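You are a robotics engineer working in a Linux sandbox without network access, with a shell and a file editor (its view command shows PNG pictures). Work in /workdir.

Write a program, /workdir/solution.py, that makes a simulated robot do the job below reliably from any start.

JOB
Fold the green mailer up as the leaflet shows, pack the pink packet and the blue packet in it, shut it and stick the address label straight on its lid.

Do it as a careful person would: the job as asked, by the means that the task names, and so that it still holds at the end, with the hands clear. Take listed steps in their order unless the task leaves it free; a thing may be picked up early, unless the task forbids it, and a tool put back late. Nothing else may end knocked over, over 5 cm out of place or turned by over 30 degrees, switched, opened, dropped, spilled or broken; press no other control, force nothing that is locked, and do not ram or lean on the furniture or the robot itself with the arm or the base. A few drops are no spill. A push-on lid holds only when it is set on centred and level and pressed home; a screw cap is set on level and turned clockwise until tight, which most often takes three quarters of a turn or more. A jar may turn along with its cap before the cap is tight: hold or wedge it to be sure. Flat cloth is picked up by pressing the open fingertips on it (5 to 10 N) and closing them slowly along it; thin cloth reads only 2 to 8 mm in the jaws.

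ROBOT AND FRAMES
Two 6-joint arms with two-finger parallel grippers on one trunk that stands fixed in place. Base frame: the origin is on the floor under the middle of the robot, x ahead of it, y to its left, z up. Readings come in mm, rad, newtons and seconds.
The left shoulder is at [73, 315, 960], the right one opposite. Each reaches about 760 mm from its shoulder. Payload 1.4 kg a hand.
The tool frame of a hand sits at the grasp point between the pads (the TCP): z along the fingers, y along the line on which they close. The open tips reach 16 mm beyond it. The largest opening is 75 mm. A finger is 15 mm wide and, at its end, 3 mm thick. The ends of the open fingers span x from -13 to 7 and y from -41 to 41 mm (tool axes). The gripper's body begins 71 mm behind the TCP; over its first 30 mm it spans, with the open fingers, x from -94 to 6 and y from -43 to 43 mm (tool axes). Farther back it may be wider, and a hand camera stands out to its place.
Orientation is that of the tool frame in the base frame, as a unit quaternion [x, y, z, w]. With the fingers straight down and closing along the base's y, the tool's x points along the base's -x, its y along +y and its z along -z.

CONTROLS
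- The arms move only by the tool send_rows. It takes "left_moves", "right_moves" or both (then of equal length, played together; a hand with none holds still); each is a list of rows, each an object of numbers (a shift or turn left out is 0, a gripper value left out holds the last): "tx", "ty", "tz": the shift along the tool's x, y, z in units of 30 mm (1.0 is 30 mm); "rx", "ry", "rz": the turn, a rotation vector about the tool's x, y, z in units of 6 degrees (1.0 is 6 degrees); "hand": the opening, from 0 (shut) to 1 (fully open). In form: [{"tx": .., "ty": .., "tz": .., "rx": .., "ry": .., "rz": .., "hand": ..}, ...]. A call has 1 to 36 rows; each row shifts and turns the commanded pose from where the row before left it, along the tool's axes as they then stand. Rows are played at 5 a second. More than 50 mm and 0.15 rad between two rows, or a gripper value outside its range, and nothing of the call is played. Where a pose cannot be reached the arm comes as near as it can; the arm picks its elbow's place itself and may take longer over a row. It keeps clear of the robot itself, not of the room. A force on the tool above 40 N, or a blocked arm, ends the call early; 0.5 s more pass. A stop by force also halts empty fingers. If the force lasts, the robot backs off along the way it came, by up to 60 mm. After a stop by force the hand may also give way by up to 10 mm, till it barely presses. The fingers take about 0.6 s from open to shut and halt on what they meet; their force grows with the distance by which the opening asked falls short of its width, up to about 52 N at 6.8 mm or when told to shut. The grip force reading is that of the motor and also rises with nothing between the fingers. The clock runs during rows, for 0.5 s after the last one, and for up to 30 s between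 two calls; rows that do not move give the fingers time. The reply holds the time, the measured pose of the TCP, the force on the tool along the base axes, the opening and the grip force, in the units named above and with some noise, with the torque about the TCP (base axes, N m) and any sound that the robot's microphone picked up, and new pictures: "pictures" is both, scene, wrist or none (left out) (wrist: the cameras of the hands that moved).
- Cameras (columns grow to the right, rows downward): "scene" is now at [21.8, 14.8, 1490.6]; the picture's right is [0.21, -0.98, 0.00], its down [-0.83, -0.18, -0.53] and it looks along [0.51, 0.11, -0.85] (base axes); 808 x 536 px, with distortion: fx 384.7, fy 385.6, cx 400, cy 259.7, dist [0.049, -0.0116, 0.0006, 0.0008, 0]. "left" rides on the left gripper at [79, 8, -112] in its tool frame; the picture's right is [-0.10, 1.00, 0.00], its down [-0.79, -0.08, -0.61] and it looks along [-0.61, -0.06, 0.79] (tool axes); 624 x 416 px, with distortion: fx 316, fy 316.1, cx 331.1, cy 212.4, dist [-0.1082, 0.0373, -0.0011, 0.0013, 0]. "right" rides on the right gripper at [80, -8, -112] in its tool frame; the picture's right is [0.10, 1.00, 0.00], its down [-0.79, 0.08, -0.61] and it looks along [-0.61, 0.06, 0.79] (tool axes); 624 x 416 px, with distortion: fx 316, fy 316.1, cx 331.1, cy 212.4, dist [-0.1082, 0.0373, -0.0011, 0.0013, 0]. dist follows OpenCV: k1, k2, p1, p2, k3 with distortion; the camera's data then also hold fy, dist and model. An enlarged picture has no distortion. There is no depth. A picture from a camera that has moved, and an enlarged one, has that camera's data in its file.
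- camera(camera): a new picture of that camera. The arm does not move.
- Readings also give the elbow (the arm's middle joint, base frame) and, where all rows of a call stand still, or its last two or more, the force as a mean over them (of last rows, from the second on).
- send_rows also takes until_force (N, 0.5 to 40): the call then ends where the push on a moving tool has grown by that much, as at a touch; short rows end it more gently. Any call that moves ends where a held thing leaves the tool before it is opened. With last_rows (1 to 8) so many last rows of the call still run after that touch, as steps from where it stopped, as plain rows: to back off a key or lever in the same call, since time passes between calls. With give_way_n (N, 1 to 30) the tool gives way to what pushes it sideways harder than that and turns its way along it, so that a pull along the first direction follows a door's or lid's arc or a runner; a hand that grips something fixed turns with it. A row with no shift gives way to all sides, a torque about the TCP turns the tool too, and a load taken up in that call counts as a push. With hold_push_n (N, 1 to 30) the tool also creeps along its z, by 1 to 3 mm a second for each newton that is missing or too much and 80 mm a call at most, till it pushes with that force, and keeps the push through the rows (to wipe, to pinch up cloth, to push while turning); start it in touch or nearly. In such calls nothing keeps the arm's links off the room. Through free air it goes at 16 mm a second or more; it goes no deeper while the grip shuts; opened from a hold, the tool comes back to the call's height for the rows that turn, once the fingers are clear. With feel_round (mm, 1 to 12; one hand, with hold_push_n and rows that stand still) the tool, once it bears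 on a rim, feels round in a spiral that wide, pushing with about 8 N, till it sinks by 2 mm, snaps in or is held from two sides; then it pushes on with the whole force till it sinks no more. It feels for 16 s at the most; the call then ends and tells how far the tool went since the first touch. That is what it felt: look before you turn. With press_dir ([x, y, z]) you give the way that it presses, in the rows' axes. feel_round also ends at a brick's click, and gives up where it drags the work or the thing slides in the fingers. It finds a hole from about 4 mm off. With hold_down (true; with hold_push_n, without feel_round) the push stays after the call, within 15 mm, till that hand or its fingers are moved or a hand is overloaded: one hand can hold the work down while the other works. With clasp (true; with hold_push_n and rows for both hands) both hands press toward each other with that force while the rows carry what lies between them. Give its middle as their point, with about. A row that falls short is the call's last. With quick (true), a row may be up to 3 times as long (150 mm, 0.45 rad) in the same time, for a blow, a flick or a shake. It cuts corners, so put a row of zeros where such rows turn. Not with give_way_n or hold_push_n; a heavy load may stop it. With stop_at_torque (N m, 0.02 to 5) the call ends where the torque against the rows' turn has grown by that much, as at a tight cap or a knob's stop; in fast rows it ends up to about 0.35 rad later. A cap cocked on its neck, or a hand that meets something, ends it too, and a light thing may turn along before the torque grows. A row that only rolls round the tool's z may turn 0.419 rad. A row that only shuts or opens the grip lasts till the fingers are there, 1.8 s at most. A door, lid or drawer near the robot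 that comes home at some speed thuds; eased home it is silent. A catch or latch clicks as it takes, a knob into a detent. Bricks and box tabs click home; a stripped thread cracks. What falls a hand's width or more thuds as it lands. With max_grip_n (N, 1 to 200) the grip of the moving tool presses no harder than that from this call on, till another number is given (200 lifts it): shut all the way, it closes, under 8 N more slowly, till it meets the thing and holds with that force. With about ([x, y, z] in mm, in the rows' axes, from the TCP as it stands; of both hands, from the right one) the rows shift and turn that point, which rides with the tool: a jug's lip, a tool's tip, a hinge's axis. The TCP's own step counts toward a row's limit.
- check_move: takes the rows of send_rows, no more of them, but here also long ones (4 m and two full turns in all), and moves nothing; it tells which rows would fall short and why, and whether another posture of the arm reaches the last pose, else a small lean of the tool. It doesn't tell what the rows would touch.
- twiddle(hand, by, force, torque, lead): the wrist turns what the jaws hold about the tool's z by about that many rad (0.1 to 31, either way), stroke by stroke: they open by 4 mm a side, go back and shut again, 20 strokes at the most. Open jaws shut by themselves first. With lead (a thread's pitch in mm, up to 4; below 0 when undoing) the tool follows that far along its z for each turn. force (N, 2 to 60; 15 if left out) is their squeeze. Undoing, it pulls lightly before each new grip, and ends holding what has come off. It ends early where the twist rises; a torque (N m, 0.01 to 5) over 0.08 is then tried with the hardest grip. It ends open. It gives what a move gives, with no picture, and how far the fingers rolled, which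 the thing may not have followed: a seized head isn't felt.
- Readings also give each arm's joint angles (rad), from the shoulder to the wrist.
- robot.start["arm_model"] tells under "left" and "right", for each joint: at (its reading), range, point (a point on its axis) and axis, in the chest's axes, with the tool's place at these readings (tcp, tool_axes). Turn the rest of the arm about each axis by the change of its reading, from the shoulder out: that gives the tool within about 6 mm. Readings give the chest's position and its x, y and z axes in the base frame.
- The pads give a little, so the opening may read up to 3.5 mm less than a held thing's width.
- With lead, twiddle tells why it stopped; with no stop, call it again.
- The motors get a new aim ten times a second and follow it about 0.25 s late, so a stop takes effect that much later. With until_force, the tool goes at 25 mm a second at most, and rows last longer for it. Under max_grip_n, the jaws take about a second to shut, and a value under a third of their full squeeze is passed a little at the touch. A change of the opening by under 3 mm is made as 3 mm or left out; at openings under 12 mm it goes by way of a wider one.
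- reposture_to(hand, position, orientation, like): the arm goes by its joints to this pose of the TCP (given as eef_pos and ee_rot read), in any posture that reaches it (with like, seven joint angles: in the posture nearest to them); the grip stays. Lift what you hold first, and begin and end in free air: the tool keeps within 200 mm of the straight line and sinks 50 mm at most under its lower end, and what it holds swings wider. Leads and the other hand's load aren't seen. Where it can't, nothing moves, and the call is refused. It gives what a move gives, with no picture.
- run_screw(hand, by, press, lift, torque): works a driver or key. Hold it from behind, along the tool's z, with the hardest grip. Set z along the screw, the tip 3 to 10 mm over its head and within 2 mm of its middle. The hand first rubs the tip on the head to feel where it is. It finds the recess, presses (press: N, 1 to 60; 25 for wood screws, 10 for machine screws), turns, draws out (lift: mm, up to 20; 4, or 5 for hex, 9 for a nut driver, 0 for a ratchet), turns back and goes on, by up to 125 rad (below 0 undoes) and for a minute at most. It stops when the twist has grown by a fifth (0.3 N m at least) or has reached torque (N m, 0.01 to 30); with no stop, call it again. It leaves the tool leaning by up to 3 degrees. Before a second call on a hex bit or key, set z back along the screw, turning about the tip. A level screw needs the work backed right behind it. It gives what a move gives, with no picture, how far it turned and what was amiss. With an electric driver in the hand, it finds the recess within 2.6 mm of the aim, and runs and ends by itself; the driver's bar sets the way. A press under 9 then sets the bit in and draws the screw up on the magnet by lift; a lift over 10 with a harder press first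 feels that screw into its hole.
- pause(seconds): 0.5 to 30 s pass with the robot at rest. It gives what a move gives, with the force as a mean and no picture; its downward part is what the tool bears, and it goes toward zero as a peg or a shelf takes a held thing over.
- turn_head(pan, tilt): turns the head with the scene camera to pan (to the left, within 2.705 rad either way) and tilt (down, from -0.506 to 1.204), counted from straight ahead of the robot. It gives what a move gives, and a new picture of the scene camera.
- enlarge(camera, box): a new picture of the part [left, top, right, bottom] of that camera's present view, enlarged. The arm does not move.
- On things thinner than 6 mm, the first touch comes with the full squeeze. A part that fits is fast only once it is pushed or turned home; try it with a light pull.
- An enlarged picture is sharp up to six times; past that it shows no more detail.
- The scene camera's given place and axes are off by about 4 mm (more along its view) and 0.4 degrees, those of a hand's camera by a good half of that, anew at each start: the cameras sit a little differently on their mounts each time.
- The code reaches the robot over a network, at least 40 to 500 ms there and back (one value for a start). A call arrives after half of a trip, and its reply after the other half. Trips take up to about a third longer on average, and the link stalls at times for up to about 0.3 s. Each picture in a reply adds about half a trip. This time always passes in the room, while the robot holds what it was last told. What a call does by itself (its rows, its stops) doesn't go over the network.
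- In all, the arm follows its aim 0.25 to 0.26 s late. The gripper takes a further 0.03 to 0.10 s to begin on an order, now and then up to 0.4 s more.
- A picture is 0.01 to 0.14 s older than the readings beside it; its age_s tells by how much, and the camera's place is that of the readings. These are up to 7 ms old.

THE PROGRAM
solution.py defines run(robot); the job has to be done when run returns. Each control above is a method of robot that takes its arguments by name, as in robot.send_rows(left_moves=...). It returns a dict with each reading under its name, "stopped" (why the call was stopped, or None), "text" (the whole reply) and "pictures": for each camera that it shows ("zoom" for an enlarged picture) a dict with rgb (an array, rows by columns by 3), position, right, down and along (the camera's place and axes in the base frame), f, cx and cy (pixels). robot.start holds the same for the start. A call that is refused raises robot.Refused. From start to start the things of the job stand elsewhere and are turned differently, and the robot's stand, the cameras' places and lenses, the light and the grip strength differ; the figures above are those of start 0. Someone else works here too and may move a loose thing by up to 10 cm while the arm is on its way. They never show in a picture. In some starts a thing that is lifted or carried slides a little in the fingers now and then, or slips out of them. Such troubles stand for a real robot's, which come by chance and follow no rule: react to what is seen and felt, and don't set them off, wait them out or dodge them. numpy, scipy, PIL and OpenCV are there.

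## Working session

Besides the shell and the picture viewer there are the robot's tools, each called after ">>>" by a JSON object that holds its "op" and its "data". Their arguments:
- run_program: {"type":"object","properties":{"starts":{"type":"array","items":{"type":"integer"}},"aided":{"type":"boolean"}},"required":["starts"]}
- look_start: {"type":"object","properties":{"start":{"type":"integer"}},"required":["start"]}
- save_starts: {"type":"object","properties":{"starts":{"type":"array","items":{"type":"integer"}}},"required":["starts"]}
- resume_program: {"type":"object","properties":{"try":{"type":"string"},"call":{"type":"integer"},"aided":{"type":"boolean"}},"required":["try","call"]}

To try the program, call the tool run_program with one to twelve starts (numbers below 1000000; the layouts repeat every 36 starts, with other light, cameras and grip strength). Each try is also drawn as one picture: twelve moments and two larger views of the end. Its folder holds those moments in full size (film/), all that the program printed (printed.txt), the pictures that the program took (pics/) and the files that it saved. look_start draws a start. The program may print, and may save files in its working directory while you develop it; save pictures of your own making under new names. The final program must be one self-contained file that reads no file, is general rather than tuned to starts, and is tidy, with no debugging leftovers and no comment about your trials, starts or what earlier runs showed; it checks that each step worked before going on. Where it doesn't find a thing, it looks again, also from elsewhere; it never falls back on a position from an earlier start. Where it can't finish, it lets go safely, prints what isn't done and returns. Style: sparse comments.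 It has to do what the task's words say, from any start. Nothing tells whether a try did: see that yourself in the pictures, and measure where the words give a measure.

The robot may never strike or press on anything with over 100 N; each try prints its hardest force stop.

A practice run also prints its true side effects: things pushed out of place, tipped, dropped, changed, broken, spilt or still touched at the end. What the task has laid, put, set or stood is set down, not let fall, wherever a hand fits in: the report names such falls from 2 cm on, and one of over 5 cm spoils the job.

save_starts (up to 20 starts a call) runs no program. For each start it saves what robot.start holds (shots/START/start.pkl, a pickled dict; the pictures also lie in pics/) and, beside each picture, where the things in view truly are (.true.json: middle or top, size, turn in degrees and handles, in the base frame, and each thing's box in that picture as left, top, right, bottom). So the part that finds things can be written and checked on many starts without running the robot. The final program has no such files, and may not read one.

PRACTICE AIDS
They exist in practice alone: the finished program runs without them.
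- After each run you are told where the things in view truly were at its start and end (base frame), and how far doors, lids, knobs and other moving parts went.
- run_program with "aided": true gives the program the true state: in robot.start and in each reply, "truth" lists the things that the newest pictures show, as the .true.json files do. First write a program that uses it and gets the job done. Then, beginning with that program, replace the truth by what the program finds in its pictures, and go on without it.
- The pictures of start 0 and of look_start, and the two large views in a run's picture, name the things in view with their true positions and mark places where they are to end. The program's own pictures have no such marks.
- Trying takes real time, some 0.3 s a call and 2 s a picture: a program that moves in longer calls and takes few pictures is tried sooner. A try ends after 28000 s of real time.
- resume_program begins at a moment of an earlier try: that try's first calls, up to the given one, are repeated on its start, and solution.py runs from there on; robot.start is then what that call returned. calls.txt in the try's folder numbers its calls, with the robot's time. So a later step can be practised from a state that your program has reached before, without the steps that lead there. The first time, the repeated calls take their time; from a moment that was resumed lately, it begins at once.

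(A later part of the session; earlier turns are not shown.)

```bash
cd /workdir && wc -l src/* && ls
```

```text
   193 src/arrange.py
    80 src/blank.py
     5 src/cal25.py
   339 src/core.py
    74 src/dev.py
    79 src/dev2.py
   102 src/dev3.py
    15 src/e1.py
    44 src/e10.py
    23 src/e11.py
    52 src/e12.py
    20 src/e2.py
    22 src/e3.py
    29 src/e4.py
    57 src/e5.py
    13 src/e6.py
    35 src/e7.py
    18 src/e8.py
    23 src/e9.py
    82 src/ex.py
    14 src/f1.py
   310 src/fold.py
    21 src/g1.py
     6 src/g2.py
    30 src/g3.py
    21 src/h1.py
    20 src/h2.py
    20 src/k1.py
   105 src/label.py
   183 src/lid.py
    77 src/main.py
   178 src/mover.py
    90 src/pack.py
   101 src/plan.py
    63 src/shape.py
   244 src/sight.py
   223 src/survey.py
    39 src/t0.py
    14 src/x1.py
  3064 total
build.py
calib0.py
calib1.py
calib2.py
calib3.py
calib4.py
calib5.py
ck.py
dry.py
dryall.sh
ed.py
fit25.py
gen_cal.py
kin.py
last.sh
lib.py
mont.py
pics
rect.py
rep.sh
runs
scan.py
shots
show.sh
solution.py
src
start0
stiff.py
sum.sh
summ.py
tmp
```

```bash
cd /workdir && cat src/core.py src/blank.py src/shape.py
```

```text
import math
import re
from collections import Counter, namedtuple
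from contextlib import suppress
from functools import cached_property, lru_cache, partial

import cv2
import numpy as np
from scipy.optimize import approx_fprime, least_squares
from scipy.sparse.csgraph import dijkstra
from scipy.spatial import ConvexHull
from scipy.spatial.transform import Rotation

TABLE = 740.0
DOWN = np.diag([-1.0, 1.0, -1.0])
Q_LOW = np.array([-2.58, -1.535, 0.035, -1.535, 0.035, -2.059])
Q_HIGH = np.array([3.01, 2.059, 3.054, 1.535, 3.106, 2.059])
LAG = np.radians([0.17, 0.5, 0.36, 0.23, 0.34, 0.3])
STIFFNESS = np.array([80.0, 80.0, 80.0, 10.0, 10.0, 10.0])
FLEX = np.radians([0.04, 0.04, 0.04, 0.33, 0.35, 0.1])
TIP = np.array([1.0, 0.0, 14.5])
PALM = np.array([6.0, 0.0, -71.0])
UP = np.array([0.0, 0.0, 1.0])
NONE = np.zeros(3)
WIDEST = 75.0


class Failed(Exception):
    pass


class NoRoom(Failed):
    pass


def sin(degrees):
    return math.sin(math.radians(degrees))


def cos(degrees):
    return math.cos(math.radians(degrees))


def cross(a, b):
    return np.array([a[1] * b[2] - a[2] * b[1], a[2] * b[0] - a[0] * b[2], a[0] * b[1] - a[1] * b[0]])


def unit(v):
    v = np.asarray(v, float)
    return v / np.linalg.norm(v, axis=-1, keepdims=True)


def rot_x(a):
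    c, s = math.cos(a), math.sin(a)
    return np.array([[1, 0, 0], [0, c, -s], [0, s, c]])


def rot_y(a):
    c, s = math.cos(a), math.sin(a)
    return np.array([[c, 0, s], [0, 1, 0], [-s, 0, c]])


def rot_z(a):
    c, s = math.cos(a), math.sin(a)
    return np.array([[c, -s, 0], [s, c, 0], [0, 0, 1]])


def rot_exp(v):
    return cv2.Rodrigues(np.asarray(v, float))[0]


def rot_log(R):
    return Rotation.from_matrix(R).as_rotvec()


def frame(R=None, p=(0, 0, 0)):
    T = np.eye(4)
    if R is not None:
        T[:3, :3] = R
    T[:3, 3] = p
    return T


def inverse(T):
    return frame(T[:3, :3].T, -T[:3, :3].T @ T[:3, 3])


def apply(T, p):
    return np.asarray(p, float) @ T[:3, :3].T + T[:3, 3]


def nudge(x, about=(0, 0, 0)):
    R = rot_exp(x[3:6])
    return frame(R, x[:3] + np.asarray(about) - R @ about)


def shifted(T, d):
    return frame(T[:3, :3], T[:3, 3] + d)


def blend(A, B, s):
    R = A[:3, :3] @ rot_exp(s * rot_log(A[:3, :3].T @ B[:3, :3]))
    return frame(R, A[:3, 3] + s * (B[:3, 3] - A[:3, 3]))


def gap(A, B):
    c = (np.trace(A[:3, :3].T @ B[:3, :3]) - 1) / 2
    return np.linalg.norm(B[:3, 3] - A[:3, 3]), math.acos(min(1.0, max(-1.0, c)))


def heading(T):
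    return math.degrees(math.atan2(T[1, 0], T[0, 0]))


def attitude(yaw=0.0, pitch=0.0, roll=0.0):
    """Fingers down at zero; pitch swings them along the heading, roll to its left (degrees)."""
    return rot_z(math.radians(yaw)) @ rot_y(-math.radians(pitch)) @ rot_x(math.radians(roll)) @ DOWN


class Arm:
    """Kinematics of one arm, with the errors between its readings and its true pose."""

    def __init__(self, name):
        self.name = name
        self.side = 1 if name == "left" else -1
        self.shoulder = np.array([60.0, 300.0 * self.side, 960.0])
        self.offset = np.zeros(6)
        self.base = np.eye(4)
        self.mount = np.eye(4)
        self.trim = np.zeros(6)
        self.way = np.zeros(6)
        self.lead = np.zeros(6)
        self.grip = 1.0
        self.q = self.aim = self.sent = None

    def links(self, q):
        s = self.side
        yaw = rot_z(-s * q[0])
        shoulder = self.shoulder + yaw @ [20, 0, 0]
        elbow = shoulder + yaw @ rot_y(q[1]) @ [0, 0, 264]
        wrist = elbow + yaw @ rot_y(q[1] + q[2]) @ [-60, 0, 245]
        R = yaw @ rot_y(q[1] + q[2] + q[3] - math.pi)
        knuckle = wrist - 74 * R[:, 2]
        R = R @ rot_x(s * (q[4] - math.pi / 2)) @ rot_z(s * q[5]) @ DOWN
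        return frame(R, knuckle + R @ [44, 0, 166.3]), np.array([shoulder, elbow, wrist, knuckle])

    def joints_for(self, T):
        s = self.side
        d = apply(T, [-44, 0, -166.3]) - self.shoulder
        heading = math.atan2(d[1], d[0])
        M = rot_z(-heading) @ T[:3, :3] @ DOWN
        tilt = math.atan2(M[0, 2], M[2, 2])
        r = math.hypot(d[0], d[1]) - 20 + 74 * math.sin(tilt)
        z = d[2] + 74 * math.cos(tilt)
        reach, fore = math.hypot(r, z), math.hypot(245, 60)
        bend = math.acos(max(-1.0, min(0.995, (reach ** 2 - 264 ** 2 - fore ** 2) / (2 * 264 * fore))))
        q2 = math.atan2(r, z) - math.atan2(fore * math.sin(bend), 264 + fore * math.cos(bend))
        q3 = bend + math.atan2(60, 245)
        return np.array([-s * heading, q2, q3, tilt + math.pi - q2 - q3,
                         math.pi / 2 - s * math.asin(M[1, 2]), s * math.atan2(M[1, 0], M[1, 1])])

    def sag(self, q):
        T, (shoulder, elbow, wrist, knuckle) = self.links(q)
        out = np.array([math.cos(q[0]), -self.side * math.sin(q[0]), 0])
        mass = apply(T, [-35, 0, -105])
        lever = mass - knuckle
        weight = np.array([-lever[1], lever[0], 0]) * 0.00687
        turn = cross([-out[1], out[0], 0], wrist - knuckle) * self.side / 74
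        g = np.array([0, (5.5 * elbow + 16.5 * wrist + 3.4 * knuckle + 6.9 * mass - 32.3 * shoulder) @ out / 1000 + 1.4,
                      0, (5.6 * knuckle + 6.87 * mass - 12.47 * wrist) @ out / 1000,
                      weight @ turn, -self.side * weight @ T[:3, 2]])
        return np.radians(g * [0, 0.04, 0, 0.33, 0.35, 0.1] + np.tanh(g / 0.03) * [0, 0, 0, 0.09, 0.05, 0.15])

    def true_pose(self, q, way=0.0):
        return self.base @ self.links(q + self.offset + self.sag(q) - [0.0023 * way, 0, 0, 0, 0, 0])[0]

    def solve(self, T):
        q = self.joints_for(inverse(self.base) @ T) - self.offset
        return q - self.sag(q)

    def levers(self, q, at=TIP):
        """Joint torques (N m) per newton at a tool point."""
        T, (shoulder, elbow, wrist, knuckle) = self.links(q)
        s, p = self.side, apply(T, at)
        across = np.array([s * math.sin(q[0]), math.cos(q[0]), 0])
        axes = [[0, 0, -s], across, across, across, s * cross(across, wrist - knuckle) / 74, -s * T[:3, 2]]
        return cross(np.transpose(axes), (p - [self.shoulder, shoulder, elbow, wrist, knuckle, knuckle]).T).T / 1000

    def lean(self, q, force, at=TIP):
        """How far the command must lead the joints for the tool point to exert this force."""
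        return self.levers(q, at) @ force * (1 / STIFFNESS + FLEX)

    def give(self, at=TIP):
        """How far (mm) a tool point yields to each newton."""
        J = self.levers(self.q, at)
        return 1000 * J.T @ (J / STIFFNESS[:, None])

    def miss(self, at=TIP):
        return apply(self.goal, at) - apply(self.pose, at)

    def slack(self, q):
        """Distance (rad) to the nearest joint limit."""
        return min((q - Q_LOW).min(), (Q_HIGH - q).min())

    def stretch(self, q):
        """How much farther (mm) the arm could reach."""
        return 64.5 * max(0, q[2] + min(0, self.offset[2]) - 0.24) ** 2

    def at_ease(self, q, slack):
        return self.slack(q) > slack and self.stretch(q) > 3

    def check(self, qs):
        if min(map(self.slack, qs)) < -0.025:
            raise Failed(f"the {self.name} arm does not reach")
        return qs

    @property
    def loaded(self):
        return self.q - FLEX * (self.aim + self.lead - self.q) * STIFFNESS * self.lead.any()

    @property
    def pose(self):
        return self.true_pose(self.loaded, self.way[0])

    @property
    def goal(self):
        return self.true_pose(self.aim)


class Body:
    """The robot, commanded in true poses."""

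    clicks = 0

    def __init__(self, robot):
        self.robot = robot
        self.left, self.right = self.arms = Arm("left"), Arm("right")
        self.take(robot.start)
        for arm in self.arms:
            self.resync(arm)

    def take(self, reply):
        self.reply = reply
        self.clicks += str(reply.get("heard")).count("click")
        for arm in self.arms:
            n = arm.name
            if n + "_eef_pos" not in reply:
                continue
            arm.read = frame(Rotation.from_quat(reply[n + "_ee_rot"]).as_matrix(), reply[n + "_eef_pos"])
            arm.q = np.array(reply[n + "_joint angles"])[[0, 1, 3, 4, 5, 6]]
            arm.force = np.array(reply.get(n + "_mean force", reply[n + "_wrist_force"]))
            arm.opening = reply[n + "_opening"]
        return reply

    def resync(self, arm):
        arm.sent, arm.aim, arm.trim, arm.lead = arm.read.copy(), arm.q.copy(), np.zeros(6), np.zeros(6)

    def rows(self, arm, steps):
        out = []
        for q, grip, lead in steps:
            arm.way = np.clip(arm.way + (q - arm.aim) / 0.004, -1, 1)
            arm.trim = arm.trim * np.exp(-np.abs(q - arm.aim) / 0.05)
            arm.aim, arm.lead = q, lead
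            T = arm.links(q + arm.trim + LAG * arm.way + lead)[0]
            step = inverse(arm.sent) @ T
            arm.sent = T
            values = np.r_[step[:3, 3] / 30, np.degrees(rot_log(step[:3, :3])) / 6]
            row = dict(zip(("tx", "ty", "tz", "rx", "ry", "rz"), values.tolist()))
            if grip is not None:
                row["hand"] = arm.grip = float(grip)
            out.append(row)
        return out

    def parted(self, paths, grips, leads):
        """Each arm's (joints, grip, lead) row by row, with long steps cut up."""
        n = len(next(iter(paths.values())))
        steps = {a: [(a.aim, None, a.lead)] for a in paths}
        for i in range(n):
            ends = {a: (qs[i], leads[a][i] if a in leads else a.lead) for a, qs in paths.items()}
            starts = {a: steps[a][-1] for a in paths}
            sizes = [gap(a.links(starts[a][0] + starts[a][2])[0], a.links(q + lead)[0]) for a, (q, lead) in ends.items()]
            swings = [np.abs(q - starts[a][0]).max() / 0.2 for a, (q, _) in ends.items()]
            parts = math.ceil(max(1, *swings, *(max(d / 36, turn / 0.11) for d, turn in sizes)))
            for arm, (q, lead) in ends.items():
                q0, _, lead0 = starts[arm]
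                grip = grips[arm][i] if np.ndim(grips.get(arm)) else grips.get(arm)
                steps[arm] += [(q0 + (q - q0) * k / parts, grip, lead0 + (lead - lead0) * k / parts)
                               for k in range(1, parts + 1)]
        return {a: rows[1:] for a, rows in steps.items()}

    def play(self, paths, grips=None, leads=None, **options):
        """Play joint paths of equal length, one per arm."""
        steps = self.parted(paths, grips or {}, leads or {})
        for i in range(0, len(next(iter(steps.values()))), 36):
            moves = {a.name + "_moves": self.rows(a, rows[i:i + 36]) for a, rows in steps.items()}
            reply = self.take(self.robot.send_rows(**moves, **options))
            if reply["stopped"] or "out of reach" in reply["text"]:
                for arm in paths:
                    self.resync(arm)
                # Card that eases between open jaws ends a call like a lost load; the rest is played on.
                eased = re.search(r"row (\d+).*held thing", reply["text"])
                if not eased:
                    return False
                rest = {arm: list(zip(*rows[i + int(eased[1]) - 1:])) for arm, rows in steps.items()}
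                return self.play(*({arm: parts[k] for arm, parts in rest.items()} for k in range(3)), **options)
        return True

    def sweep(self, arm, start, end):
        """A path that is straight in joint space, and slow at both ends."""
        distance, angle = gap(arm.links(start)[0], arm.links(end)[0])
        n = math.ceil(max(np.abs(end - start).max() / 0.1, distance / 32, angle / 0.1, 1))
        speeds = np.r_[0.35, 0.7, np.ones(n - 1), 0.6, 0.3, 0.1]
        return list(start + np.outer(np.cumsum(speeds) / speeds.sum(), end - start))

    def hold(self, arm, rows=1, grip=None, **options):
        return self.play({arm: [arm.aim] * rows}, {arm: grip}, **options)

    def settle(self, *arms, tolerance=1.0, tries=4):
        """Work the joints against their friction until the free hands stand where they were sent."""
        for _ in range(tries):
            late = [a for a in arms if gap(a.true_pose(a.q), a.goal)[0] > tolerance]
            if not late:
                break
            for arm in late:
                miss = arm.aim - arm.q
                off, way = np.abs(miss) > 0.0012, np.sign(miss)
                further = off & (arm.way * way > 0.9)
                arm.trim = np.clip(np.where(further, arm.trim + 0.8 * miss, arm.trim * np.where(off, 0.5, 1)), -0.02, 0.02)
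                arm.way = np.where(off, way, arm.way)
            if not self.play({a: [a.aim] for a in late}):
                raise Failed("a hand is blocked")


def aimed(point, z, x, at=TIP):
    """Pose with the fingers along z, the camera side toward x and the tool point `at` on point."""
    z = unit(z)
    x = unit(np.asarray(x, float) - np.dot(x, z) * z)
    R = np.column_stack([x, cross(z, x), z])
    return frame(R, np.asarray(point, float) - R @ at)
def mirrored(points):
    return [(-u, v) for u, v in points][::-1]


def symmetric(points):
    return points + mirrored(points)


def blank_panels():
    """Panels by name: parent, a point on the crease, the direction away from it, and the outline."""
    ear = [(85.4, 62.7), (136, 62.7), (139.5, 65.6), (139.5, 104.3), (115.3, 118), (85.4, 120.5)]
    panels = {
        "base": (None, (0, 0), (0, 0), symmetric([(88.5, -59), (88.5, 59)])),
        "front": ("base", (0, -59), (0, -1),
                  symmetric([(5.2, -113.1), (9.1, -117), (10.5, -122.2), (85.4, -122.2), (85.4, -59)])),
        "back": ("base", (0, 59), (0, 1), symmetric([(85.4, 59), (85.4, 122)])),
        "lid": ("back", (0, 122), (0, 1), symmetric([(77.3, 122), (77.3, 236.4)])),
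        "tuck": ("lid", (0, 236.4), (0, 1),
                 symmetric([(72, 236.4), (72, 271.5), (70.2, 279.8), (65.8, 286.9), (59, 291.8), (50.5, 293.4)])),
    }
    right = {
        "front ear": ("front", 85.4, [(u, -v) for u, v in ear][::-1]),
        "back ear": ("back", 85.4, ear),
        "wing": ("lid", 77.3, [(77.3, 124), (93.7, 130.8), (104, 138.4), (117, 152.8), (130.7, 173.5),
                               (130.7, 211.6), (77.3, 229.6)]),
        "outer": ("base", 88.5, [(88.5, -60.1), (151.3, -60.1), (151.3, 60.1), (88.5, 60.1)]),
        "top": ("outer", 151.3, [(151.3, -56.1), (158, -56.1), (158, 56.1), (151.3, 56.1)]),
        "inner": ("top", 158, [(158, -56), (219.1, -53), (219.1, 53), (158, 56)]),
    }
    for s in (1, -1):
        for name, (parent, u, outline) in right.items():
            parent = (parent, s) if parent in right else parent
            panels[name, s] = (parent, (s * u, 0), (s, 0), outline if s > 0 else mirrored(outline))
    return panels


PANELS = blank_panels()
CARD = 3.0


@lru_cache(4096)
def creased(name, angle):
    _, point, away, _ = PANELS[name]
    return nudge(np.array([0, 0, 0, away[1], -away[0], 0]) * math.radians(angle), np.array([*point, CARD / 2]))


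def panel_pose(name, angles):
    """A panel's move from its place in the flat blank, for crease angles in degrees."""
    parent = PANELS[name][0]
    return panel_pose(parent, angles) @ creased(name, angles.get(name, 0.0)) if parent else np.eye(4)


def folded(angles):
    return {name: panel_pose(name, angles) for name in PANELS}


def crease_line(name, angles):
    """A point on a crease, and the axis about which it folds."""
    _, point, away, _ = PANELS[name]
    T = panel_pose(name, angles)
    return apply(T, [*point, CARD / 2]), T[:3, :3] @ [away[1], -away[0], 0]


@lru_cache(None)
def panel_size(name):
    """A panel's length along its crease, and its width from there."""
    _, point, away, outline = PANELS[name]
    out = (np.array(outline) - point) @ away
    return np.ptp(np.array(outline)[out < 0.1] @ away[::-1]), out.max()


def crease_moment(name, angle, rest):
    """The moment (N mm) that holds a crease at this angle."""
    spring = max(12.0, 0.44 * abs(angle) + 5, 0.8 * abs(rest) + 9)
    ears = np.interp(angle, [135, 143], [0, 250]) if name in ("front", "back") else 0
    return ears + 1.35 * panel_size(name)[0] * min(1.0, max(-1.0 if rest < 10 else -0.2, (angle - rest) / spring))


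def sprung_back(angle):
    return math.copysign(max(0.0, 0.56 * abs(angle) - 5), angle)
def block(x, y, z):
    return np.array([[a, b, c] for a in x for b in y for c in z], float)


def strung(p, q, pitch):
    return np.linspace(p, q, int(np.linalg.norm(np.subtract(q, p)) / pitch) + 2)


def thinned(points, pitch):
    return points[np.sort(np.unique((points / pitch).round(), axis=0, return_index=True)[1])]


class Shape:
    """Convex solids, known by their faces and by points along their edges."""

    def __init__(self, *solids, pitch=22.0):
        self.solids = solids
        hulls = [ConvexHull(corners) for corners in solids]
        faces = [np.unique(hull.equations.round(4), axis=0) for hull in hulls]
        self.faces = np.concatenate(faces)
        self.ends = np.cumsum([0] + [len(f) for f in faces])
        edges = [strung(*hull.points[[s[i], s[i - 1]]], pitch) for hull in hulls for s in hull.simplices for i in range(3)]
        self.points = np.concatenate([*solids, thinned(np.concatenate(edges), pitch)])

    def distances(self, points):
        """Each solid's distance from the nearest of the points."""
        heights = self.faces[:, :3] @ points.T + self.faces[:, 3:]
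        return np.array([heights[a:b].max(0).min() for a, b in zip(self.ends, self.ends[1:])])


FINGER = np.r_[block((-5, 6.5), (0, 2.5), [14.5]), block((-89, 24), (0, 30), [-50]), block((-89, 10), (0, 30), [-70])]
HAND_BODY = [block((-94, 8), (-43, 43), (-101, -71)), block((-76, -12), (-32, 32), (-200, -100)),
             block((62, 102), (-26, 26), (-135, -100)), block((-10, 70), (-8, 8), (-140, -125))]
TRUNK = Shape(block((-100, 150), (-425, 425), (0, 855)), block((-100, 100), (-350, 350), (855, 1010)), pitch=2000)
DEPTH = 620
WALLS = [block((3, 400), (-2000, 400), (-700, 1500)), block((-1500, 400), (3, 400), (-700, 1500))]
PACKET = block((-41, 41), (-25, 25), (-9, 9))
LABEL = block((-50, 50), (-46, 46), (-0.5, 0))
SOLIDS = {"pink": PACKET, "blue": PACKET, "label": LABEL, "feeder": block((-64, 64), (-22, 100), (-110, 0))}


@lru_cache(None)
def hand_shape(opening):
    finger = FINGER + [0, opening / 2, 0]
    return Shape(finger, finger * [1, -1, 1], *HAND_BODY)


def panel_points(outline, pitch=7.0):
    outline = np.array(outline, np.float32)
    (u0, v0), (u1, v1) = outline.min(0), outline.max(0)
    inner = [(u, v) for u in np.arange(u0, u1, 3 * pitch) for v in np.arange(v0, v1, 3 * pitch)
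             if cv2.pointPolygonTest(outline, (float(u), float(v)), False) > 0]
    rim = np.concatenate([strung(p, q, pitch)[1:] for p, q in zip(outline, np.roll(outline, 1, 0))])
    points = np.r_[rim, np.reshape(inner, (-1, 2))]
    return np.c_[points, np.full(len(points), CARD / 2)]


PANEL_POINTS = {name: panel_points(panel[3]) for name, panel in PANELS.items()}


@lru_cache(256)
def card_points(angles, without=()):
    return np.concatenate([apply(T, PANEL_POINTS[name]) for name, T in folded(dict(angles)).items() if name not in without])
```

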